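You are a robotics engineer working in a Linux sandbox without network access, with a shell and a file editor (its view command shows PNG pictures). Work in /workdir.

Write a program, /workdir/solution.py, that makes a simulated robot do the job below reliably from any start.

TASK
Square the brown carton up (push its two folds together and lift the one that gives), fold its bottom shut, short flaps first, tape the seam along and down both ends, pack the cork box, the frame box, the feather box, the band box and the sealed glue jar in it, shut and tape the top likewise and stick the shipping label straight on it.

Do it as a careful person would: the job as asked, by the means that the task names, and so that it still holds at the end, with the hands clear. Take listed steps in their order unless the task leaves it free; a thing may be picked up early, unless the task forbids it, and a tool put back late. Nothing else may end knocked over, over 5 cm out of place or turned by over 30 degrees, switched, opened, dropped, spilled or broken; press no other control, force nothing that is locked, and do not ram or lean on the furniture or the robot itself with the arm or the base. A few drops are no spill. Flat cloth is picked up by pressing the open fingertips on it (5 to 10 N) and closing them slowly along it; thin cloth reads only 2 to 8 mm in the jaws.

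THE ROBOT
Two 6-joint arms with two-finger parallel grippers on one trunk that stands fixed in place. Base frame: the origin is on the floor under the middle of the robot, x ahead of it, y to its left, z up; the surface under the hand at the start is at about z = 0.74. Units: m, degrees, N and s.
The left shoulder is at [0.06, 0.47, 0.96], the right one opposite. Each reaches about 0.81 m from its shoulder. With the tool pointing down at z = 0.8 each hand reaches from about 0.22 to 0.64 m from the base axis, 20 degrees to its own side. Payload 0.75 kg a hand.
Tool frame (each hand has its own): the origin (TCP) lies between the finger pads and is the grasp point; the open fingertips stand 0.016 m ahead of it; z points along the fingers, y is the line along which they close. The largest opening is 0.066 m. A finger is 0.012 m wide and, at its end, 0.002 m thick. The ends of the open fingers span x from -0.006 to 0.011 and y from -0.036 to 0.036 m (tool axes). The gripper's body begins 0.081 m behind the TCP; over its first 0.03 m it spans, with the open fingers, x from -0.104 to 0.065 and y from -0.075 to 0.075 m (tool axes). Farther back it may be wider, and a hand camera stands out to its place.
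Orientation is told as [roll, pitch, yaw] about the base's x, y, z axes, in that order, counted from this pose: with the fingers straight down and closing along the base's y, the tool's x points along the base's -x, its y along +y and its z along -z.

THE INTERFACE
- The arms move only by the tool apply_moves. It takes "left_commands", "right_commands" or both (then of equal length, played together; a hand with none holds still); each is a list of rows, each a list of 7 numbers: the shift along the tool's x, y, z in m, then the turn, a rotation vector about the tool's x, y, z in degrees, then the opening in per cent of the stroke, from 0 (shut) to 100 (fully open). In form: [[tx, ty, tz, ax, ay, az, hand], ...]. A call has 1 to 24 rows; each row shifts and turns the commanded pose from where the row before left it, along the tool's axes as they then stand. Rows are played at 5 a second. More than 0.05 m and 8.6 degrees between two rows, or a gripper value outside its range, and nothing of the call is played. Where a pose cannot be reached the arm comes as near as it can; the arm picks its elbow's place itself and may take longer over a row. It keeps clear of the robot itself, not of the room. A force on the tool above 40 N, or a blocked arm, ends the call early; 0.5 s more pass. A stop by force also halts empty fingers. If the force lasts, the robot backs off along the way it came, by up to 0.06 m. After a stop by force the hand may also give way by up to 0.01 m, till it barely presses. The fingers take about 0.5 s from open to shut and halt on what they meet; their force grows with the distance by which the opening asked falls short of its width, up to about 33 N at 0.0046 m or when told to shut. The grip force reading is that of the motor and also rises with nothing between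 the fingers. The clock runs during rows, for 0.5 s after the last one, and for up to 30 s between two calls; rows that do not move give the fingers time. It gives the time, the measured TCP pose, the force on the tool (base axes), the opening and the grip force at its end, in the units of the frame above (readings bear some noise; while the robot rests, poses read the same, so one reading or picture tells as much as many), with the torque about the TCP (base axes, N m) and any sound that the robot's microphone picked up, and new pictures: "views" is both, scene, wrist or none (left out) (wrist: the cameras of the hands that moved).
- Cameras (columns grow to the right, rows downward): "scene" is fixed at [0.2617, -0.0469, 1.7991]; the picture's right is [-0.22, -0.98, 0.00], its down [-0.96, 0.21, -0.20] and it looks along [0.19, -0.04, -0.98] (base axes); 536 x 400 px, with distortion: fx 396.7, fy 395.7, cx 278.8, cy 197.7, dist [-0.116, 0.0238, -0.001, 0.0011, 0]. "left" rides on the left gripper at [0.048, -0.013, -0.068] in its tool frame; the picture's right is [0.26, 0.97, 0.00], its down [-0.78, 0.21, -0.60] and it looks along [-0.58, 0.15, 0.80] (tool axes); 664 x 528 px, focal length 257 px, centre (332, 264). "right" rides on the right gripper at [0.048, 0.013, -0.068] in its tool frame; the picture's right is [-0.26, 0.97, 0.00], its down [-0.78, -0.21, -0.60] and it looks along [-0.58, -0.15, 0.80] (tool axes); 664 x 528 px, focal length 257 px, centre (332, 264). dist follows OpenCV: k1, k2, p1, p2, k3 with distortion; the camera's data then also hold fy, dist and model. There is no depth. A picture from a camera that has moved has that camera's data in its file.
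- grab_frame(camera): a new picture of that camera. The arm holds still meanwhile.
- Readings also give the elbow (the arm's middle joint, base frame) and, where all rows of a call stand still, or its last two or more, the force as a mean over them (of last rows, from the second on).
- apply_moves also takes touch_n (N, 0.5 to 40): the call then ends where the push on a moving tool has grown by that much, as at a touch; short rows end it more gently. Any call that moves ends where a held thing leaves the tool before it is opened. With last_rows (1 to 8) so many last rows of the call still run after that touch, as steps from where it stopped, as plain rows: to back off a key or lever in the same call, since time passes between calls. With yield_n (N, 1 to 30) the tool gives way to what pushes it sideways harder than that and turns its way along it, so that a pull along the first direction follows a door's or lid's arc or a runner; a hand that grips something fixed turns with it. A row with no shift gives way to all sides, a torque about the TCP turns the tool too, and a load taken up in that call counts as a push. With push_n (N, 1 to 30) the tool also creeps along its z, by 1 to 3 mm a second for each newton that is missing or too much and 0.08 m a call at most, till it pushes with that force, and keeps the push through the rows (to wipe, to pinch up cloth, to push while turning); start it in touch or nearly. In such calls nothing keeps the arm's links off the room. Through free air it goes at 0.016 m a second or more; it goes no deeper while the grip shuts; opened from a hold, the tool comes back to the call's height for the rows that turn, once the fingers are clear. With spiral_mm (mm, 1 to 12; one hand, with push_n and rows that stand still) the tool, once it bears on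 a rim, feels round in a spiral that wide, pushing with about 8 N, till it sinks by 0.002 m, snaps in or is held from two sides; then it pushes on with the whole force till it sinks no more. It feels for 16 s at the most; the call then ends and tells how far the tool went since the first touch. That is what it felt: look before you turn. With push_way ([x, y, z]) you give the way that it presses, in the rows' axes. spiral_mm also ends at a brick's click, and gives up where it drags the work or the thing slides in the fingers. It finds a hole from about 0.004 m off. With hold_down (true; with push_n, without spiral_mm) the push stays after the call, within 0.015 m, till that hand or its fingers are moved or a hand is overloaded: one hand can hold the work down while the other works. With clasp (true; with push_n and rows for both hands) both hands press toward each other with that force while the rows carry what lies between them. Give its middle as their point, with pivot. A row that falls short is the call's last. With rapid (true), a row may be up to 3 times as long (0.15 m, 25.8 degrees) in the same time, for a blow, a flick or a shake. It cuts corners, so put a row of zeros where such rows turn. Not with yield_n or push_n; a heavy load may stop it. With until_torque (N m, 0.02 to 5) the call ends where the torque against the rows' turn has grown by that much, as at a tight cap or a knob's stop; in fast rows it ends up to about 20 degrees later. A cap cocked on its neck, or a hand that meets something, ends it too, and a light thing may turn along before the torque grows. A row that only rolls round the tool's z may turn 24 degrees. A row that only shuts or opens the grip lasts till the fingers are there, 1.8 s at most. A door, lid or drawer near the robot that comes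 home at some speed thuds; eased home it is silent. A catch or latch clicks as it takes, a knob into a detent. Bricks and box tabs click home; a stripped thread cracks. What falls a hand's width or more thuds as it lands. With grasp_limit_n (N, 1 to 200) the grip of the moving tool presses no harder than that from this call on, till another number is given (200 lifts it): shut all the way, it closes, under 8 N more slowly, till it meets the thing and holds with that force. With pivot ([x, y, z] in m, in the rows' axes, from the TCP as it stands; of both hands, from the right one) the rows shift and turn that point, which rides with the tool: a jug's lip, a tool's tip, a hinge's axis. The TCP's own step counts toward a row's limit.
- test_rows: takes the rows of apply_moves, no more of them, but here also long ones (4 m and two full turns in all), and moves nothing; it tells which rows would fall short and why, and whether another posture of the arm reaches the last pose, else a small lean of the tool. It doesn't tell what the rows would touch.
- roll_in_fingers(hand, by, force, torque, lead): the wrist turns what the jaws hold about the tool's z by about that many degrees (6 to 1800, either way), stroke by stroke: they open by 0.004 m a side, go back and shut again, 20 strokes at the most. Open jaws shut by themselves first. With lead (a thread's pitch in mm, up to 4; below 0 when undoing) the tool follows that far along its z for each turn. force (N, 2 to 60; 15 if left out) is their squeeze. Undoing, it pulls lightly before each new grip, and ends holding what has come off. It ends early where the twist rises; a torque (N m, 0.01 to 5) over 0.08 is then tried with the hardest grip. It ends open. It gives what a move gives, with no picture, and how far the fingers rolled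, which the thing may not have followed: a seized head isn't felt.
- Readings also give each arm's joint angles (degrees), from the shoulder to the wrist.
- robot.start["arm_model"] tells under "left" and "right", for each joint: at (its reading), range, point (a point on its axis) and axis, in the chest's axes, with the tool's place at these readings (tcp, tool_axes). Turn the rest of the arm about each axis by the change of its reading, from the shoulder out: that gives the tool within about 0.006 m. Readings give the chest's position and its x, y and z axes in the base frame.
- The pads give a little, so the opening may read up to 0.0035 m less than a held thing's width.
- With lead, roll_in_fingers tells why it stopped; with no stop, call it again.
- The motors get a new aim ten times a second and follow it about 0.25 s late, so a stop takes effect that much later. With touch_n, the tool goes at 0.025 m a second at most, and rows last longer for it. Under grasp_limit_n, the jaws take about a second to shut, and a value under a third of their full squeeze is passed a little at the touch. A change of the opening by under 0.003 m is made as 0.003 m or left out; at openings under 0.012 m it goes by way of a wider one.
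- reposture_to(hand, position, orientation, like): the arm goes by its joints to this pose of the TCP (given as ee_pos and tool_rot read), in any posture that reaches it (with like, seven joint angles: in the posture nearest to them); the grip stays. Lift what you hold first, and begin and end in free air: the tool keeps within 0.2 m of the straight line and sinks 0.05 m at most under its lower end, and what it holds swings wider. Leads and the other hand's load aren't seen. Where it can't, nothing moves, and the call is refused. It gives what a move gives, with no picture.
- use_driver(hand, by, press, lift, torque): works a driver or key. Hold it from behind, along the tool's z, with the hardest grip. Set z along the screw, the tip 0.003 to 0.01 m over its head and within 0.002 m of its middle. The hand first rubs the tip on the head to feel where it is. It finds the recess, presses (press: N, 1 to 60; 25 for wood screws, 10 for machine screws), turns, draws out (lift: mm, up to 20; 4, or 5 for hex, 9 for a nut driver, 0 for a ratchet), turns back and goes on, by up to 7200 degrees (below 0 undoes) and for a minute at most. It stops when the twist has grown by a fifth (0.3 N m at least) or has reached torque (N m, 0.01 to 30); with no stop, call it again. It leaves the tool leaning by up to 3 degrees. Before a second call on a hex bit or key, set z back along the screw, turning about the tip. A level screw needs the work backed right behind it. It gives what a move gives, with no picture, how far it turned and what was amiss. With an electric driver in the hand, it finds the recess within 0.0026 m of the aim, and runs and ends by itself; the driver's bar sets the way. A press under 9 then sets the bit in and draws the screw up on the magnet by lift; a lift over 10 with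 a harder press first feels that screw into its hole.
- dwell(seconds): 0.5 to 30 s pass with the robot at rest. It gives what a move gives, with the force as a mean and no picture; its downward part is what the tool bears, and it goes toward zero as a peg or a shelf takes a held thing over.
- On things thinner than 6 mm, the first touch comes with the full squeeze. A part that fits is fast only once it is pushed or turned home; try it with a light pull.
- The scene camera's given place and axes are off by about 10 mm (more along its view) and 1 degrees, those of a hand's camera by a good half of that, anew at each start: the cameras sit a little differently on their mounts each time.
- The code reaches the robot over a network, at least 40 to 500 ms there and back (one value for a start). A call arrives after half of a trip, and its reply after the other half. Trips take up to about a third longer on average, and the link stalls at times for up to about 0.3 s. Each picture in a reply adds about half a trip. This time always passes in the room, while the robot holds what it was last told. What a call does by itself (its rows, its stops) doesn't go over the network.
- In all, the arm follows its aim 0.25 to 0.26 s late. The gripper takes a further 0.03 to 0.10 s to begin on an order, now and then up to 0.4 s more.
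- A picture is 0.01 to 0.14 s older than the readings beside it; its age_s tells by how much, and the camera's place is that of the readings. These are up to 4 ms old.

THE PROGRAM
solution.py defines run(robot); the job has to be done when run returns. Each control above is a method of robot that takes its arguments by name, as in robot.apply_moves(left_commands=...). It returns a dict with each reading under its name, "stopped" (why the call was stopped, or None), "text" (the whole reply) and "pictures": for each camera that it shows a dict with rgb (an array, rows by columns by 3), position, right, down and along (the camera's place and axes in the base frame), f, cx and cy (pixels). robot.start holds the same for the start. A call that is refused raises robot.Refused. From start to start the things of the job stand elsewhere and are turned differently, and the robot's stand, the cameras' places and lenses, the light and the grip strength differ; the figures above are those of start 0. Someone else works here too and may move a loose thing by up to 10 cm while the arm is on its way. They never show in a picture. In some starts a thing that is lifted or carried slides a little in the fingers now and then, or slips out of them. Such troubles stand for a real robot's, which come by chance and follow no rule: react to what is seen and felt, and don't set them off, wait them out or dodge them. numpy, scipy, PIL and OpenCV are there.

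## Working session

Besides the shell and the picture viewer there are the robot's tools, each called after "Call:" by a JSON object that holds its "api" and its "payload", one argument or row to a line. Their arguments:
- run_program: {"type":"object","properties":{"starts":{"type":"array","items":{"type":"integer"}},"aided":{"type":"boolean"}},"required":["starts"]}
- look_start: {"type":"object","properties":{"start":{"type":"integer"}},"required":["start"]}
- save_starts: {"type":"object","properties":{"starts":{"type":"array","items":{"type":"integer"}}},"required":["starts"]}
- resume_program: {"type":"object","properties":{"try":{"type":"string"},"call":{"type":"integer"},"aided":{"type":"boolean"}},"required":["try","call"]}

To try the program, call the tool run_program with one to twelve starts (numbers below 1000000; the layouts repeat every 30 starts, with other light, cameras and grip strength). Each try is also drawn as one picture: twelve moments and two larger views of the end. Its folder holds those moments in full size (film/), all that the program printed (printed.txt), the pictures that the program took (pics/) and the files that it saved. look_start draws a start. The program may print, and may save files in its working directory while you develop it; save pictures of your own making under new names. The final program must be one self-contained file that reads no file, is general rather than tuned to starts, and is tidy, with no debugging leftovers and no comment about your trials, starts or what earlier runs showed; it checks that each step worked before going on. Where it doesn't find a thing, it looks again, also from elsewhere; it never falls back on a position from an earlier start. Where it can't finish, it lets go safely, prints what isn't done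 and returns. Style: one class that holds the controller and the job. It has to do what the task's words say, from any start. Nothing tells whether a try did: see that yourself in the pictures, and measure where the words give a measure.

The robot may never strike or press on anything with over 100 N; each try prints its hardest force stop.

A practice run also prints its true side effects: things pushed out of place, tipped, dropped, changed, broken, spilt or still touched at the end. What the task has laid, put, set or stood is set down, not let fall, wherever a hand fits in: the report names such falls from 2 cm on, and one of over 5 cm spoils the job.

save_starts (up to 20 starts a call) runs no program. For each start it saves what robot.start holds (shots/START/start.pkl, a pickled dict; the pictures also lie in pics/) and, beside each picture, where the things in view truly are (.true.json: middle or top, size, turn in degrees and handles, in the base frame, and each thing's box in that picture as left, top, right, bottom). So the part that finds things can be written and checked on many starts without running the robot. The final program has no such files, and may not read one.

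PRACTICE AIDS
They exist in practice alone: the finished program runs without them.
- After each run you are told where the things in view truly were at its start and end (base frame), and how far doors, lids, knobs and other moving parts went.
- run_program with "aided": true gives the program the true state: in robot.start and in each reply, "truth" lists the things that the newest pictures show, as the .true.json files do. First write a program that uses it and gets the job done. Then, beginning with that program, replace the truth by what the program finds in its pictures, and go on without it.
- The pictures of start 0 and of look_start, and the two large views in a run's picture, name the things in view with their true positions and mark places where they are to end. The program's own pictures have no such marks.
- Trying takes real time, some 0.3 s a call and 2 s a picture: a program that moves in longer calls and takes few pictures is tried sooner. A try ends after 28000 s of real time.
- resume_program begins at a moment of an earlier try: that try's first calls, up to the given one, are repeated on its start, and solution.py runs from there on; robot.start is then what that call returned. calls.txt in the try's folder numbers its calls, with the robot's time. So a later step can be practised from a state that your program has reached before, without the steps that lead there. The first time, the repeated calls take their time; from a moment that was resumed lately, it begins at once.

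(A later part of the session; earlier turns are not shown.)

```bash
cd /workdir && ls src tools && wc -l src/*.py && cat tools/mk.sh tools/build.sh | head -60
```

```text
src:
00_head.py
10_geom.py
20_shapes.py
30_image.py
40_motion.py
50_vision.py
60_goods.py
70_setup.py
72_stand.py
74_shut.py
76_pack.py
78_label.py
90_run.py
dev.py

tools:
ba.py
base0.py
build.sh
cam0.py
crop.py
dry.py
ed.py
ex.sh
film.py
fitdb.py
h.py
hist.py
jumps.py
kfit.py
last.sh
lay.py
lib.py
mk.sh
mklay.py
mont.py
out.sh
pic.py
pics.sh
plan.py
q.py
refind.py
roller.py
shrink.py
sum.sh
tape.py
tau.py
top.py
vis.py
    26 src/00_head.py
   155 src/10_geom.py
   212 src/20_shapes.py
   143 src/30_image.py
   369 src/40_motion.py
   273 src/50_vision.py
   185 src/60_goods.py
   171 src/70_setup.py
   145 src/72_stand.py
   379 src/74_shut.py
   145 src/76_pack.py
   103 src/78_label.py
    87 src/90_run.py
    92 src/dev.py
  2485 total
#!/bin/bash
# mk.sh [stop] [run step]   (env RETRY=1)
cd /workdir; tools/build.sh; cat tmp/core.py src/dev.py > solution.py; echo "STOP=${1:-99}; RETRY=${RETRY:-0}" >> solution.py
if [ -n "$2" ]; then python3 -c "
import pickle,zlib,sys
m=pickle.load(open('runs/$2/marks.pkl','rb'))[$3]; print('STATE=',repr(zlib.compress(pickle.dumps(m)))); print('resume at call',m[1],file=sys.stderr)" >> solution.py; fi
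python3 -m py_compile solution.py
#!/bin/bash
cd /workdir; cat src/[0-9]*.py > tmp/core.py
```

```bash
cd /workdir && cat src/50_vision.py
```

```text
    # ------------------------------------------------------------------ seeing

    def look(self, *cameras):
        """New views from cameras, taken with the arms at rest."""
        hands = [hand for hand in HANDS if hand in cameras]
        if hands:
            self.play({hand: [self.goal(hand)] for hand in hands}, views='both' if 'scene' in cameras else 'wrist')
        pictures = (self.reply if hands else self.robot.grab_frame(camera='scene'))['pictures']
        views = []
        for camera in cameras:
            shot = pictures[camera]
            told = axes(vec(*shot['along']), vec(*shot['down']), shot['position'])
            views.append(self.situate({
                'camera': camera, 'rgb': np.asarray(shot['rgb'], np.uint8), 'lens': vec(*shot.get('dist', [0] * 5)),
                'matrix': np.array([[shot['f'], 0, shot['cx'] - 0.5],
                                    [0, shot.get('fy', shot['f']), shot['cy'] - 0.5], [0, 0, 1]]),
                'told': told if camera == 'scene' else np.linalg.solve(self.read_pose(camera), told),
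                'read': {hand: self.joints(hand) - self.offset[hand] for hand in HANDS},
                'gaps': {hand: self.gap(hand) for hand in HANDS}}))
        return views

    def camera_pose(self, view):
        camera = view['camera']
        pose = view['told'] @ self.mount[camera]
        if camera == 'scene':
            return pose
        return self.base[camera] @ forward(camera, view['read'][camera] + self.offset[camera])[0] @ pose

    def situate(self, view):
        """Adds the camera's true pose, its colour balance and the arms' places to a view."""
        arms = [arm_spheres(hand, (view['read'][hand] + self.offset[hand])[None], hand_spheres(view['gaps'][hand]))
                for hand in HANDS]
        centres, radii = np.vstack([arm[0][0] for arm in arms]), 1.3 * np.hstack([arm[1] for arm in arms]) + 0.006
        pose = self.camera_pose(view)
        outside = norm(centres - pose[:3, 3]) > radii + 0.01
        return {**view, 'pose': pose, 'gains': self.gains[view['camera']], 'arms': (centres[outside], radii[outside])}

    def aim_camera(self, hand, target, azimuth, slope=55, away=0.28):
        """Brings a hand's camera to where it sees a point clear of the fingers, looking about that way."""
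        sight = vec(-0.15, 0.05 * SIDE[hand], 1)
        poses, costs = [], []
        for swing, rise, stretch, roll in itertools.product((0, 25, -25, 50, -50, 80, -80), (0, 12, -12, -24),
                                                            (1, 1.3, 1.7), range(-90, 91, 30)):
            pose = shift(target) @ pointing(azimuth + swing, slope + rise, roll) @ shift(-away * stretch * Z)
            poses.append([pose @ np.linalg.inv(axes(sight, Y, (0.048, -0.012 * SIDE[hand], -0.068)))])
            costs.append(0.1 * abs(swing) + 0.2 * abs(rise) + 12 * (stretch - 1) + 0.02 * abs(roll))
        self.move(hand, poses[self.choose(hand, poses, np.array(costs), enough=30)[0]][0], STROKE)

    def calibrate(self):
        """Finds the joints' offsets and the cameras' true places from many views of the table."""
        self.park(*HANDS)
        views = self.look('scene')
        for hand in HANDS:
            room, postures = self.gauge(hand), []
            while len(postures) < 13:
                point = self.random.uniform((0.28, -0.1, 0.94), (0.55, 0.45, 1.1)) * (1, SIDE[hand], 1)
                target = self.random.uniform((0.45, -0.2, 0.76), (0.7, 0.15, 0.76))
                roll = self.random.uniform(-30, 30) + 14 * (len(postures) - 6)
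                q = self.posture(hand, axes(target - point, Y, point) @ turn(Z, roll) @ turn(Y, 25), 1)
                if self.leeway(hand, q) > 14 and room(q[None]).min() > 0.05:
                    postures.append(q)
            for q in postures:
                self.travel(hand, q)
                views += self.look(hand)
            self.park(hand)
        points = self.adjust(views)
        for camera in self.gains:
            pixels = np.vstack([view['rgb'][tinted(view, 'table') > 0.5] for view in views if view['camera'] == camera])
            self.gains[camera] = TABLE_GREEN / pixels.mean(0)
        return [self.situate({key: view[key] for key in view if key != 'table'}) for view in views], points

    def adjust(self, views):
        """Fits the arms' and cameras' errors to the features that the views share; gives the features' places."""
        seen_in, track, rays = feature_tracks(views)
        arm = np.r_[1, 1, 1, 2, 2, 3, [0.005] * 3, [0.6] * 3, [0.003] * 3, 0.4, 0.4, 0]
        spread = np.r_[arm, arm, 0.01, 0.01, 0.02, 1, 1, 1]

        def solve(x, weights):
            errors = x * spread
            for hand, (offset, mount, base) in zip(HANDS, errors[:36].reshape(2, 3, 6)):
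                self.offset[hand], self.mount[hand] = offset, motion(mount)
                self.base[hand] = shift(shoulder(hand)) @ motion(base) @ shift(-shoulder(hand))
            self.mount['scene'] = motion(errors[36:])
            return triangulate(np.array([self.camera_pose(view) for view in views])[seen_in], track, rays, weights)

        x, weights = np.zeros(len(spread)), np.ones(len(track))
        for tolerance in 0.004 * vec(30, 20, 10, 6, 4, 3, 2, 1.5, 1, 1, 1, 1):
            for _ in range(4):
                _, miss, depth = solve(x, weights)
                trust = 1 / (1 + (norm(miss) / tolerance) ** 2)
                weights = (trust / np.maximum(depth, 0.1)) ** 2
            scale, miss = trust[:, None] / (1.5 * tolerance), solve(x, weights)[1]
            nudged = np.array([solve(x + 0.01 * e, weights)[1] for e in np.eye(len(x))])
            slopes = ((nudged - miss) * scale * 100).reshape(len(x), -1)
            x -= np.linalg.solve(slopes @ slopes.T + np.eye(len(x)), slopes @ (miss * scale).ravel() + x)
        points, miss, _ = solve(x, weights)
        if np.median(norm(miss)) > 0.003:
            raise RuntimeError('the views do not agree on where the cameras are')
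        return points[np.bincount(track, norm(miss) < 0.003) >= 4]

    def fit(self, name, views, pose, spread, frame=None, reaches=(0.03, 0.02, 0.012, 0.006, 0.004, 0.003)):
        """Fits a thing's outline to views; gives the share of it that is confirmed, its pose and its bends.

        `spread` tells how far each of these may be off: shift and turn in `frame`, then the carton's bends.
        """
        spread = np.pad(np.asarray(spread, float), (0, 15 - len(spread)))
        free = np.flatnonzero(spread)
        frame = shift(pose[:3, 3]) if frame is None else frame
        inner, others = np.linalg.solve(frame, pose), self.obstacles([name])

        def model(x):
            step = np.zeros(15)
            step[free] = x * spread[free]
            moved, bends = frame @ motion(step) @ inner, self.bends + step[6:]
            return {colour: moved @ boxes for colour, boxes in self.parts(name, bends).items()}, moved, bends

        x, share = np.zeros(len(free)), 0.0
        samples = {colour: edge_points(boxes, 0.009 if name in (CARTON, GUN) else 0.005)
                   for colour, boxes in self.parts(name).items() if colour}
        for reach in reaches:
            parts, nudged = model(x)[0], [model(x + 0.001 * e)[0] for e in np.eye(len(x))]
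            normal, pull, confirmed, total = np.eye(len(x)), -x, 0, 8
            for colour, (index, places, _) in samples.items():
                screens = np.concatenate([others, *(boxes for key, boxes in parts.items() if key != colour)])
                moved = np.array([on_boxes(other[colour], index, places) for other in nudged])
                for view in views:
                    chosen, pixels, normals = outline(view, parts[colour], samples[colour], screens)
                    if len(chosen) < 4:
                        continue
                    size = norm(moved[0, chosen] - view['pose'][:3, 3]).mean() / view['matrix'][0, 0]
                    span = int(np.clip(reach / size, 3, 40))
                    miss, clarity = nearest_edges(view, colour, pixels, normals, span)
                    slopes = ((project(view, moved[:, chosen]) - pixels) * normals).sum(-1) * 1000
                    weights = np.where(clarity > 0.2, clarity, 0) / (1 + (3 * miss / span) ** 2) ** 2 * 2 / span
                    normal, pull = normal + (slopes * weights) @ slopes.T, pull + slopes @ (weights * miss)
                    confirmed += ((clarity > 0.2) & (np.abs(miss) < max(1.3, 0.002 / size))).sum()
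                    total += len(chosen)
            x, share = x + np.linalg.solve(normal, pull), confirmed / total
        return (share, *model(x)[1:])

    def search(self, name, views, stance, yaws, spread):
        """The best fit of a thing anywhere on the table; `stance` is its pose over the origin before any yaw."""
        parts, scores = self.parts(name), np.zeros((len(yaws), *GRID.shape[:2]))
        for colour in filter(None, parts):
            heights = wireframe(stance @ parts[colour])[:, 2]
            levels, width = ((0.15, 0.9), 21) if np.ptp(heights) > 0.06 else ((0.5,), 7)
            votes = np.min([top_view(views, colour, heights.min() + level * np.ptp(heights), np.array(self.fixtures))
                            for level in levels], 0)
            for score, yaw in zip(scores, yaws):
                inside = footprint(turn(Z, yaw) @ stance @ parts[colour])
                ring = cv2.dilate(inside, np.ones((width, width))) - inside
                score += cv2.filter2D(votes, -1, inside / inside.sum() - ring / ring.sum(), borderType=0)
        scores[:, (GRID[..., 0] < self.edges[0] - 0.02) | (GRID[..., 1] > self.edges[1] + 0.02)] = 0
        best = (0.0, None, None)
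        for _ in range(6):
            k, i, j = np.unravel_index(scores.argmax(), scores.shape)
            scores[max(k - 2, 0):k + 3, norm(GRID - GRID[i, j]) < 0.04] = 0
            scores[:, norm(GRID - GRID[i, j]) < 0.04] *= 0.7
            share, pose, bends = self.fit(name, views, shift(GRID[i, j]) @ turn(Z, yaws[k]) @ stance, spread)
            far_off = norm((pose - self.place.get(name, pose))[:2, 3]) > 0.15
            best = max(best, (share - 0.15 * far_off, pose, bends), key=first)
            if best[0] > 0.72 or scores.max() < 0.15:
                break
        return best

    def resting(self, attitude, name=CARTON):
        """A thing's pose when it rests on the table over the origin."""
        corners = [apply(box, CORNERS) for box in attitude @ self.body(name)]
        return raised(attitude, self.table - np.min(corners, (0, 1))[2])

    def stances(self, name):
        """The ways in which a thing may rest on the table, each with the yaws that tell its poses apart."""
        if name == CARTON and name in self.place:
            others = ((0, np.arange(40, 220, 10)), (90, np.arange(-180, 180, 10)), (180, np.arange(-150, 30, 10)))
            return [(shift(self.place[name][:3, 3] * (-1, -1, 0)) @ self.place[name], np.arange(-60, 61, 10)),
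                    *((self.resting(turn(X, angle)), yaws) for angle, yaws in others
                      if self.bends[0] > 20 and not self.packed and abs(cos(angle) - self.place[name][2, 2]) > 0.03
                      and (angle < 180 or self.bends[5] > 45))]
        rest = shift((self.table + RESTING[name]) * Z)
        if name == CARTON:
            return [(rest @ turn(X, 90), np.arange(-170, 0, 10))]
        yaws = {GUN: np.arange(-180, 180, 10), JAR: np.zeros(1)}.get(name, np.arange(-90, 90, 10))
        lost = name in self.fallen and name not in self.place
        others = [self.resting(attitude, name) for attitude in FALLEN.get(name, ()) if lost]
        return [(stance, bearing(self.place.get(name, rest)[:3, 0]) + yaws) for stance in (rest, *others)]

    def find(self, name, views, spread=ON_TABLE):
        """Brings a thing's place up to date from views, wherever it now is; tells whether it was seen."""
        found = self.fit(name, views, self.place[name], spread) if name in self.place else (0.0,)
        for k, (stance, yaws) in enumerate(self.stances(name)):
            if found[0] < (0.72 if name != CARTON else 0.4 if k else 0.6):
                found = max(found, self.search(name, views, stance, yaws, spread), key=first)
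        if found[0] >= 0.5:
            _, self.place[name], self.bends = found
            if name == LABEL:
                self.place[FEEDER] = self.place[LABEL]
        return found[0] >= 0.5

    def look_around(self):
        """Views of the whole table, from above and from the hands that are free."""
        free = [hand for hand in HANDS if not (self.force[hand].any() or self.clamped(hand))]
        self.stand_back(*free)
        views = self.look('scene')
        for hand, target in itertools.product(free, (vec(0.42, 0, 0), vec(0.48, 0.28, 0))):
            self.aim_camera(hand, target * (1, SIDE[hand], 1) + self.table * Z, -45 * SIDE[hand], away=0.35)
            views += self.look(hand)
            self.park(hand)
        return views

    def see(self, name, cameras=('scene', *HANDS), spread=ON_TABLE):
        """Looks at a thing, if need be from elsewhere; tells how far it is from where it was thought to be."""
        before = self.place.get(name, np.eye(4))
        if self.find(name, self.look(*cameras), spread):
            step = between(before, self.place[name])
            return norm(step[:3]) + 0.001 * norm(step[3:]) * (name != JAR)
        if not self.find(name, self.look_around(), spread):
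            raise RuntimeError(f'the {name} is not to be seen')
        return np.inf

    def seek_fallen(self, name):
        """Finds a thing that has slipped out of the fingers."""
        self.fallen[name] = self.place.pop(name, self.fallen[name])
        spot = vec(*self.fallen[name][:2, 3], self.table)
        hand = LEFT if spot[1] > 0 else RIGHT
        views = self.look_around()
        self.aim_camera(hand, spot, -45 * SIDE[hand], 75, 0.32)
        views += self.look(hand)
        self.park(hand)
        if not self.find(name, views, (0.03, 0.03, 0.01, 4, 4, 15)):
            raise RuntimeError(f'the {name} has fallen and is not to be seen')

    def review(self):
        """Checks from above that the loose things are still where they were."""
        views = self.look('scene')
        for name in (GUN, LABEL, *GOODS):
            if name not in self.packed and not self.holds(name):
                points = wireframe(self.place[name] @ self.body(name))
                if (in_sight(views[0], points, self.obstacles([name])).mean() > 0.7
                        and self.fit(name, views, self.place[name], [1e-5], reaches=[0.008])[0] < 0.35):
                    self.find(name, views)

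    def survey(self):
        """Calibrates, then finds the table and everything on it."""
        views, points = self.calibrate()
        self.unknown = []
        names = (CARTON, LABEL, GUN, *GOODS)
        missing = [name for name in names if not self.find(name, views, (0.03, 0.03, 0.01, 0, 0, 15))]
        if len(missing) == len(names):
            raise RuntimeError('nothing is to be seen on the table')
        self.table = np.percentile([self.place[n][2, 3] - RESTING[n] for n in names if n not in missing], 70)
        for name in self.place:
            self.place[name][2, 3] = self.table + RESTING.get(name, RESTING[LABEL])
        green = top_view(views, 'table', self.table, self.obstacles()) > 0.5
        self.edges = vec(GRID[green.sum(1) > 30, 0, 0].min(), GRID[0, green.sum(0) > 20, 1].max())
        self.fence_off(points[(np.abs(points - (0.78, -0.1, self.table + 0.19)) < (0.22, 0.5, 0.1)).all(1)])
        for name in missing:
            self.see(name)
        self.fixtures.append(block((0.5, self.place[GUN][1, 3] - 0.36, self.table), (0.6, 0.4, 0.16)))

    def fence_off(self, points):
        """Makes an obstacle of the board that stands behind the work, from the features on it."""
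        if len(points) < 15:
            return
        terms = np.c_[np.ones(len(points)), points[:, 1:]]
        plane = vec(np.median(points[:, 0]), 0, 0)
        for tolerance in np.geomspace(0.06, 0.01, 12):
            trust = 1 / (1 + ((terms @ plane - points[:, 0]) / tolerance) ** 2)
            plane = np.linalg.lstsq(terms * trust[:, None], points[:, 0] * trust, rcond=None)[0]
        right, left = np.percentile(points[trust > 0.5, 1], (2, 98)) + (-0.08, 0.03)
        middle = vec(0, (right + left) / 2, self.table + 0.13)
        middle[0] = plane @ (1, *middle[1:])
        self.fixtures.append(axes(vec(1, *-plane[1:]), Y, middle) @ block(0.05 * Z, (0.32, left - right, 0.1)))
```

```bash
cd /workdir && cat src/00_head.py src/20_shapes.py src/30_image.py
```

```text
"""Squares a flat carton up, tapes its bottom, packs it, tapes its top and labels it.

Lengths are in metres, angles in degrees, forces in newtons; poses are 4 x 4 matrices in the base frame.
"""
import functools
import itertools
import re

import cv2
import numpy as np
from scipy import sparse
from scipy.sparse.csgraph import connected_components
from scipy.spatial.transform import Rotation

LEFT, RIGHT = HANDS = ('left', 'right')
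SIDE, OTHER = {LEFT: 1, RIGHT: -1}, {LEFT: RIGHT, RIGHT: LEFT}
X, Y, Z = np.eye(3)

# The arms.
UPPER_ARM, FOREARM, HAND, ELBOW_OFFSET = 0.30585, 0.3, 0.1997, 11.228
LIMITS = np.array([[-175, -104, 2, -175, -105, -175], [175, 70, 178, 175, 126, 175]])
STIFFNESS = np.array([3.3, 4.6, 6.0, 1.1, 3.0, 0.35])  # N m per degree
STROKE = 0.066
FINGER_SPHERES = 20
FINGERTIP = np.array([0.004, 0.0, 0.016])


def block(centre, size):
    """A box, as the matrix that maps the cube from -1 to 1 onto it."""
    return shift(centre) @ np.diag([*np.divide(size, 2), 1])


def drum(centre, radius, height, count=8):
    """An upright cylinder made of boxes."""
    slab = block((0, 0, 0), (2 * radius, 2 * radius * np.tan(np.pi / 2 / count), height))
    return shift(centre) @ turn(Z, np.arange(count) * 180 / count) @ slab


def edge_points(boxes, spacing):
    """Points along the edges of boxes: for each its box, its place in the cube and its edge's axis."""
    index, places, along = [], [], []
    for k, axis in itertools.product(range(len(boxes)), range(3)):
        count = int(np.ceil(2 * norm(boxes[k, :3, axis]) / spacing))
        grid = np.meshgrid((2 * np.arange(count) + 1) / count - 1, (-1, 1), (-1, 1))
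        places.append(np.roll(np.reshape(grid, (3, -1)).T, axis, 1))
        index += [k] * 4 * count
        along += [axis] * 4 * count
    return np.array(index), np.c_[np.vstack(places), np.ones(len(index))], np.array(along)


def on_boxes(boxes, index, places):
    return np.einsum('nij,nj->ni', boxes[index, :3], places)


def wireframe(boxes, spacing=0.025):
    """Evenly thinned points on the edges of boxes."""
    points = on_boxes(boxes, *edge_points(boxes, spacing / 3)[:2])
    points = points[np.argsort(-norm(points - points.mean(0)))]
    return points[np.unique(np.round(points / spacing), axis=0, return_index=True)[1]]


def distance(points, boxes):
    """Signed distance of each point from each box."""
    half = np.linalg.norm(boxes[:, :3, :3], axis=1)
    ways = boxes[:, :3, :3] / half[:, None]
    local = np.tensordot(points, ways, (-1, 1)) - np.einsum('ki,kij->kj', boxes[:, :3, 3], ways)
    beyond = np.abs(local) - half
    return norm(np.maximum(beyond, 0)) + np.minimum(beyond.max(-1), 0)


def cast(origin, rays, boxes):
    """How far each ray runs, in its own lengths, till it meets one of the boxes."""
    back = np.linalg.inv(boxes)
    start = back[:, :3, :3] @ origin + back[:, :3, 3]
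    way = np.tensordot(rays, back[:, :3, :3], (-1, 2)) + 1e-12
    enter, leave = ((-np.sign(way) - start) / way).max(-1), ((np.sign(way) - start) / way).min(-1)
    return np.where((enter < leave) & (enter > 0), enter, np.inf).min(-1)


def hand_spheres(opening):
    """Spheres (x, y, z, radius) that fill the fingers, their rail, the cameras and the wrist."""
    finger = [(0.004, 0.004, 0.0, 0.009), (-0.009, 0.007, -0.001, 0.011), (-0.024, 0.01, -0.003, 0.015),
              (-0.044, 0.013, -0.008, 0.02), (-0.064, 0.013, -0.006, 0.01)]
    spheres = [(x, side * (opening / 2 + r), z, r) for z, r, *xs in finger for x in xs for side in (1, -1)]
    spheres += [(x, y, -0.092, 0.016) for y in np.linspace(-0.06, 0.06, 7) for x in (-0.01, 0.01)]
    spheres += [(0.05, 0, -0.082, 0.02), (-0.05, 0, -0.13, 0.018)]
    spheres += [(x, y, z, 0.02) for x, z in ((-0.1, -0.115), (-0.08, -0.128), (-0.105, -0.135))
                for y in (-0.008, 0.008)]
    return np.array(spheres + [(-0.008, 0, z, 0.036) for z in (-0.125, -0.16, -0.2)])


def arm_spheres(hand, q, carried):
    """Centres and radii of spheres round an arm and what it carries, for a stack of postures."""
    tool, elbow, wrist = forward(hand, q)
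    centres = carried[:, :3] @ np.swapaxes(tool[:, :3, :3], 1, 2) + tool[:, None, :3, 3]
    links = [np.linspace(wrist, elbow, 8, axis=1), np.linspace(elbow, shoulder(hand), 6, axis=1)]
    return np.concatenate([centres, *links], 1), np.r_[carried[:, 3], np.full(14, 0.04)]


# What the arms stand on; the robot keeps them off it by their readings, not by their true places.
STAND = block((0, 0, 0.796), (0.36, 1.2, 0.062))[None]

# Colours as ranges of hue, saturation and value, once the picture is balanced on the table's green.
TABLE_GREEN = vec(0.3825, 0.5, 0.435)
COLOURS = {
    'table': ((115, 175), (0.13, 0.34), (0.12, 9)),
    'card': ((25, 52), (0.27, 1), (0.1, 9)),
    'tape': ((22, 41), (0.54, 1), (0.1, 9)),
    'red': ((-15, 15), (0.35, 1), (0.1, 9)),
    'yellow': ((42, 62), (0.42, 1), (0.1, 9)),
    'green': ((120, 160), (0.35, 1), (0.08, 9)),
    'blue': ((200, 230), (0.36, 1), (0.1, 9)),
    'white': ((-180, 360), (-1, 0.12), (0.36, 9)),
    'pale': ((-180, 360), (-1, 0.18), (0.22, 9)),
}

# The things of the job, each in its own frame.
TABLE, CARTON, GUN, LABEL, FEEDER = 'table', 'carton', 'tape gun', 'shipping label', 'label feeder'
CORKS, FRAMES, FEATHERS, BANDS, JAR = 'cork box', 'frame box', 'feather box', 'band box', 'glue jar'
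GOODS = {CORKS: ('blue', vec(0.084, 0.055, 0.027)), FRAMES: ('green', vec(0.095, 0.042, 0.04)),
         FEATHERS: ('yellow', vec(0.09, 0.05, 0.03)), BANDS: ('red', vec(0.06, 0.045, 0.029)),
         JAR: ('pale', vec(0.044, 0.044, 0.038))}
SIZES = {name: size for name, (_, size) in GOODS.items()}
SHAPES = {name: {colour: block((0, 0, 0), size)[None]} for name, (colour, size) in GOODS.items()}
SHAPES[JAR] = {'pale': drum((0, 0, 0), 0.022, 0.038), 'white': drum(0.019 * Z, 0.022, 0.0004)}
SHAPES[LABEL] = {'white': block((0, 0, 0), (0.114, 0.076, 0.0004))[None]}
SHAPES[FEEDER] = {None: block((0.027, 0, -0.0385), (0.118, 0.12, 0.074))[None]}
# The gun's origin is the middle of its roller; x runs from the handle to the roller, y toward the roll.
SHAPES[GUN] = {
    'tape': drum((-0.107, 0.0595, 0), 0.0537, 0.049, 14),
    'red': np.array([block((-0.2305, 0.0315, 0), (0.129, 0.022, 0.028)),
                     block((-0.2305, 0.0315, 0), (0.129, 0.019, 0.031)),
                     *drum((-0.107, 0.0595, 0.024), 0.0367, 0.002, 10)]),
    None: np.array([shift((-0.09, 0.03, -0.0275)) @ turn(Z, -18) @ block((0, 0, 0), (0.2, 0.035, 0.003)),
                    block((-0.03, 0.01, 0), (0.085, 0.045, 0.05))]),
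}
RESTING = {GUN: 0.029, LABEL: 0.075, CARTON: 0.006, **{name: size[2] / 2 for name, size in SIZES.items()}}
# How else a thing may come to lie when it falls.
FALLEN = {GUN: (turn(X, 180), turn(Y, -22) @ turn(X, -90), turn(Y, 48) @ turn(X, -90), turn(Y, -6) @ turn(X, 90)),
          **dict.fromkeys((CORKS, FEATHERS, BANDS), (turn(X, 90), turn(Y, 90)))}
ROLLER, NOSE = 0.0125, vec(0.015, 0, -0.029)
GUN_GRASP = shift((-0.186, 0.0315, -0.009)) @ pointing(0, 50, 180)
HANDLE_END = vec(-0.262, 0.0315, 0)
GUN_SLIPS = (0, -0.015 * Z, 0.015 * X, -0.03 * Z, 0.03 * X, 0.02 * (X - Z), 0.05 * X)

# The carton's x runs along its length and its z toward the end that is being worked on.
LENGTH, WIDTH, BOARD, FLAP = 0.21, 0.15, 0.0035, 0.0755
LONG_HINGE, SHORT_HINGE = 0.0505, 0.047
END, FACE = LENGTH / 2 + BOARD, LONG_HINGE + BOARD / 2
ON_WALL = END + ROLLER
# The flaps that each hand works on.
LONG_FLAP, SHORT_FLAP = {LEFT: 0, RIGHT: 2}, {LEFT: 1, RIGHT: 3}

# Where both arms reach all sides of the carton.
WORK_SPOT, WORK_YAW = vec(0.39, -0.13), 143
# Where the right hand reaches into it both ways round, and each thing's place in it: x, y, layer and yaw.
PACKING_SPOT, PACKING_YAW = vec(0.38, -0.19), 100
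SLOTS = {CORKS: (-0.032, -0.031, 0, 90), FEATHERS: (0.03, -0.029, 0, 90), BANDS: (-0.033, 0.049, 0, 0),
         JAR: (0.024, 0.05, 0, 0), FRAMES: (0, -0.024, 0.029, 90)}
# Where a fallen gun is laid to be taken anew.
GUN_SPOT, GUN_YAW = vec(0.56, -0.4), 35
# Azimuth, slope and roll with which the left hand fits between the table and the opening carton.
PIN_HOLDS = ((-15, 42, 70), (-25, 39, 60), (-20, 40, 50), (-30, 36, 50))
# The space over the flat carton, in its own frame, with what its opening takes beside it.
SHEET = block((-0.008, 0, 0), (0.385, 0.4, 0.262))


def wall_frame(skew, k):
    """The middle of a wall, with x along it and y inward; `skew` is the angle between the walls."""
    middle = (1 if k in (1, 2) else -1) * (LENGTH * X if k % 2 else WIDTH * heading(skew)) / 2
    return shift(middle) @ turn(Z, 180 * (k // 2) + skew * (k % 2)) @ shift(-BOARD / 2 * Y)


def flap_frame(skew, k, fold, end=1):
    """The middle of a flap's hinge, turned inward with the flap."""
    return wall_frame(skew, k) @ shift(end * (SHORT_HINGE if k % 2 else LONG_HINGE) * Z) @ turn(X, -end * fold)


def carton_panels(bends):
    """Walls and flaps; `bends` holds the angle between the walls, then the four upper and four lower folds."""
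    panels = []
    for k, (span, hinge) in enumerate([(LENGTH, LONG_HINGE), (WIDTH, SHORT_HINGE)] * 2):
        panels.append(wall_frame(bends[0], k) @ block((0, 0, 0), (span, BOARD, 2 * hinge)))
        for end, fold in ((1, bends[1 + k]), (-1, bends[5 + k])):
            panels.append(flap_frame(bends[0], k, fold, end) @ block(end * FLAP / 2 * Z, (span - 0.004, BOARD, FLAP)))
    return np.array(panels)


def edge_grasp(along, lean, roll, depth=0.03, tilt=0.0):
    """The tool on a flap's free edge, in the flap's frame; it leans along the flap and tilts outward from it."""
    return tip_at((along, 0, FLAP - depth), turn(X, tilt) @ turn(Y, 180 + lean) @ turn(Z, roll))


def before_edge(grasp):
    """Where the tool waits before it takes a flap."""
    tip = apply(grasp, FINGERTIP)
    return shift((tip[0], 0, FLAP + 0.016)) @ turn(X, 57 * grasp[1, 2]) @ shift(-tip) @ grasp


def label_grasp(swing, side):
    """The tool on the label's free end, swung round in the plane of the pads."""
    return tip_at((-0.045, 0, 0), pointing(0, 25, 90 * side) @ turn(Y, swing * side))


def drooping_label():
    """The label as it hangs from the fingers."""
    strips, end = [], shift(-0.045 * X) @ turn(Y, 25) @ shift(-0.012 * X)
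    for bend in (0, 12, 6, 2):
        end = end @ turn(Y, bend) @ shift(0.0285 * X)
        strips.append(end @ block(-0.014 * X, (0.029, 0.076, 0.0004)))
    return np.array(strips)


# In the fingers the label droops, and the gun shows the tape that runs from its roll round its roller.
HELD_SHAPES = {**SHAPES, LABEL: {'white': drooping_label()}, GUN: {
    'tape': np.array([*SHAPES[GUN]['tape'], *drum((0, 0, 0), ROLLER, 0.049, 4),
                      shift((-0.028, 0.051, 0)) @ turn(Z, -48.7) @ block((0, 0, 0), (0.114, 0.0004, 0.049))]),
    'red': SHAPES[GUN]['red'],
    None: SHAPES[GUN][None][:1],
}}
# The ways of the label's held end, off the feeder and on to the carton.
PEELING = ((0, 0, 0.006), (-0.02, 0, 0.012), (-0.04, 0, 0.03), (-0.06, 0, 0.11))
LAYING = ((0.023, 0, 0.1), (0.023, 0, 0.064), (0.012, 0, 0.045), (0.004, 0, 0.025), (0.001, 0, 0.012))

CELL = 0.005
GRID = np.stack(np.meshgrid(np.arange(0.15, 0.85, CELL), np.arange(-0.8, 0.55, CELL), 0, indexing='ij'), -1)[:, :, 0]
CORNERS = np.array(list(itertools.product((-1, 1), repeat=3)))
# How far a thing may be from where it is thought to be: shift, turn, then the carton's bends.
ON_TABLE = (0.03, 0.03, 0, 0, 0, 15)
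LYING = (0.03, 0.03, 0.01, 0, 0, 15, 15, *[3] * 8)
STANDING = (0.03, 0.03, 0.001, 0, 0, 10, 3, *[8] * 4)
INSIDE = (0.01, 0.01, 0.003, 3, 5, 10)
HANGING = (0.02, 0.02, 0.01, 4, 4, 8, 15, *[3] * 8)


def first(items):
    return items[0]


def project(view, points):
    """Pixels of points in a view; NaN for those well outside its field."""
    local = (points - view['pose'][:3, 3]) @ view['pose'][:3, :3]
    flat = local[..., :2] / np.where(local[..., 2:] > 0.01, local[..., 2:], np.nan)
    x, y = flat[..., 0], flat[..., 1]
    k1, k2, p1, p2, k3 = view['lens']
    r = np.where(x * x + y * y < 4, x * x + y * y, np.nan)
    gain = 1 + r * (k1 + r * (k2 + r * k3))
    bent = np.stack([x * gain + 2 * p1 * x * y + p2 * (r + 2 * x * x),
                     y * gain + 2 * p2 * x * y + p1 * (r + 2 * y * y)], -1)
    return bent * view['matrix'].diagonal()[:2] + view['matrix'][:2, 2]


def unproject(view, pixels):
    """Points at unit depth, in the camera's axes, for pixels."""
    flat = cv2.undistortPoints(np.asarray(pixels, float).reshape(-1, 1, 2), view['matrix'], view['lens'])[:, 0]
    return np.c_[flat, np.ones(len(flat))]


def sample(image, pixels):
    """An image's values at a 2-D array of pixels."""
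    return cv2.remap(image, np.nan_to_num(pixels).astype(np.float32), None, cv2.INTER_LINEAR,
                     borderMode=cv2.BORDER_REPLICATE)


def hsv(view):
    """A view's hues (with red at 0, not at 360), saturations and values."""
    balanced = cv2.GaussianBlur((view['rgb'] * view['gains']).astype(np.float32), (0, 0), 0.6)
    image = cv2.cvtColor(balanced, cv2.COLOR_RGB2HSV)
    image[..., 0] = (image[..., 0] + 60) % 360 - 60
    return image


def tinted(view, colour):
    """How surely each pixel has a colour, from 0 to 1."""
    if colour not in view:
        image, (low, high) = hsv(view), np.array(COLOURS[colour], np.float32).T
        inside = np.minimum(image - low, high - image) / np.float32([4, 0.04, 0.04])
        view[colour] = np.uint8(255 * np.clip(inside.min(-1) + 0.5, 0, 1))
    return view[colour] / np.float32(255)


def in_sight(view, points, screens):
    """Which points lie in the picture with neither an arm nor one of the boxes `screens` before them."""
    pixels, eye = project(view, points), view['pose'][:3, 3]
    seen = ((pixels > 3) & (pixels < np.subtract(view['rgb'].shape[1::-1], 4))).all(-1)
    centres, radii = view['arms']
    rays = points[seen] - eye
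    along = unit(rays) @ (centres - eye).T
    hidden = (along > 0) & (along < norm(rays)[:, None]) & (norm(centres - eye) ** 2 - along ** 2 < radii ** 2)
    seen[seen] = ~hidden.any(1) & (cast(eye, rays, screens) > 1 - 0.003 / norm(rays))
    return seen


def outline(view, boxes, samples, screens):
    """Those edge points that lie on the boxes' visible outline: indices, pixels and outward normals."""
    index, places, along = samples
    points, eye = on_boxes(boxes, index, places), view['pose'][:3, 3]
    chosen = np.flatnonzero(in_sight(view, points, screens))
    points, ways = points[chosen], unit(boxes[index[chosen], :3, along[chosen]])
    across = unit(np.cross(points - eye, ways)) * 0.0002
    free, free_behind = (np.isinf(cast(eye, points + sign * across - eye, boxes)) for sign in (1, -1))
    pixels = project(view, points)
    normals = unit((project(view, points + 0.0002 * ways) - pixels)[:, ::-1] * (1, -1))
    outward = np.sign(((project(view, points + across) - pixels) * normals).sum(1)) * np.where(free, 1, -1)
    keep = free != free_behind
    return chosen[keep], pixels[keep], (normals * outward[:, None])[keep]


def nearest_edges(view, colour, pixels, normals, reach):
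    """How far along each normal the patch of a colour ends, in pixels, and how clear that end is."""
    steps = np.arange(-reach - 3, reach + 3.1, 0.5)
    track = pixels[:, None] + steps[:, None] * normals[:, None]
    rgb = sample(view['rgb'], track).astype(np.float32)
    member = cv2.blur(sample(tinted(view, colour), track), (3, 1))
    slope = norm(rgb[:, 2:] - rgb[:, :-2])
    contrast = np.minimum(norm(rgb[:, 9:-3] - rgb[:, 3:-9]) / 15, 1)
    clarity = member[:, 3:-9] * (1 - 0.7 * member[:, 9:-3]) * contrast
    best = np.argmax(clarity * np.exp(-0.7 * (steps[6:-6] / reach) ** 2), 1)
    rows, window = np.arange(len(best)), best[:, None] + 6 + np.arange(-4, 5)
    weights = slope[rows[:, None], window - 1] ** 4 + 1e-6
    return (weights * steps[window]).sum(1) / weights.sum(1), clarity[rows, best]


def top_view(views, colour, height, screens):
    """How surely each cell of GRID has a colour at a height, over the views that see it."""
    points = GRID + height * Z
    seen = [np.reshape([in_sight(view, strip, screens) for strip in points.reshape(10, -1, 3)], GRID.shape[:2])
            for view in views]
    votes = [sample(tinted(view, colour), project(view, points)) for view in views]
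    return (np.sum(np.multiply(seen, votes), 0) + 0.0045) / (np.sum(seen, 0) + 0.01)


def footprint(boxes, radius=64):
    """The cells that boxes cover, seen from above, round the origin in the middle."""
    image = np.zeros((2 * radius + 1,) * 2, np.float32)
    for box in boxes:
        cv2.fillConvexPoly(image, cv2.convexHull(np.int32(apply(box, CORNERS)[:, 1::-1] / CELL + radius + 0.5)), 1)
    return image


def feature_tracks(views):
    """Features seen in three or more views: the view, the track and the ray of each sighting."""
    spots, looks, links = [], [], []
    for view in views:
        detector = cv2.SIFT_create(1500, contrastThreshold=0.02, enable_precise_upscale=True)
        keys, look = detector.detectAndCompute(cv2.cvtColor(view['rgb'], cv2.COLOR_RGB2GRAY), None)
        spots.append(unproject(view, [key.pt for key in keys]))
        looks.append(np.sqrt(look / look.sum(1, keepdims=True)))
    first = np.cumsum([0] + [len(s) for s in spots])
    for i, j in itertools.combinations(range(len(views)), 2):
        likeness = looks[i] @ looks[j].T
        match, rows = likeness.argmax(1), np.arange(len(likeness))
        best = likeness[rows, match]
        mutual = best >= likeness.max(0)[match]
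        likeness[rows, match] = 0
        pairs = rows[mutual & (1 - best < 0.56 * (1 - likeness.max(1))) & (norm(spots[i] - spots[j][match]) > 0.01)]
        if len(pairs) >= 15:
            _, fits = cv2.findEssentialMat(spots[i][pairs, :2], spots[j][match[pairs], :2], np.eye(3),
                                           cv2.RANSAC, 0.999, 0.004)
            if fits is not None and fits.sum() >= 15:
                pairs = pairs[fits[:, 0] > 0]
                links.append([first[i] + pairs, first[j] + match[pairs]])
    if len(links) < len(views):
        raise RuntimeError('the cameras see too little to check their places')
    ends = np.hstack(links)
    track = connected_components(sparse.coo_matrix((np.ones(ends.shape[1]), ends), (first[-1],) * 2))[1]
    seen_in = np.repeat(np.arange(len(views)), np.diff(first))
    counts = sparse.coo_matrix((np.ones(len(track)), (track, seen_in))).toarray()
    keep = ((counts.sum(1) >= 3) & (counts.max(1) == 1))[track]
    return seen_in[keep], np.unique(track[keep], return_inverse=True)[1], unit(np.vstack(spots))[keep]


def triangulate(cameras, track, rays, weights):
    """The tracks' points, and for each sighting its miss (rad) and its distance."""
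    gather = sparse.csr_matrix((weights, (track, np.arange(len(track)))))
    eyes, ways = cameras[:, :3, 3], np.einsum('nij,nj->ni', cameras[:, :3, :3], rays)
    across = np.eye(3) - 0.99999 * ways[:, :, None] * ways[:, None]
    pull = gather @ np.einsum('nij,nj->ni', across, eyes + ways)
    points = np.linalg.solve((gather @ across.reshape(-1, 9)).reshape(-1, 3, 3), pull[..., None])[..., 0]
    return points, unit(points[track] - eyes) - ways, norm(points[track] - eyes)
```

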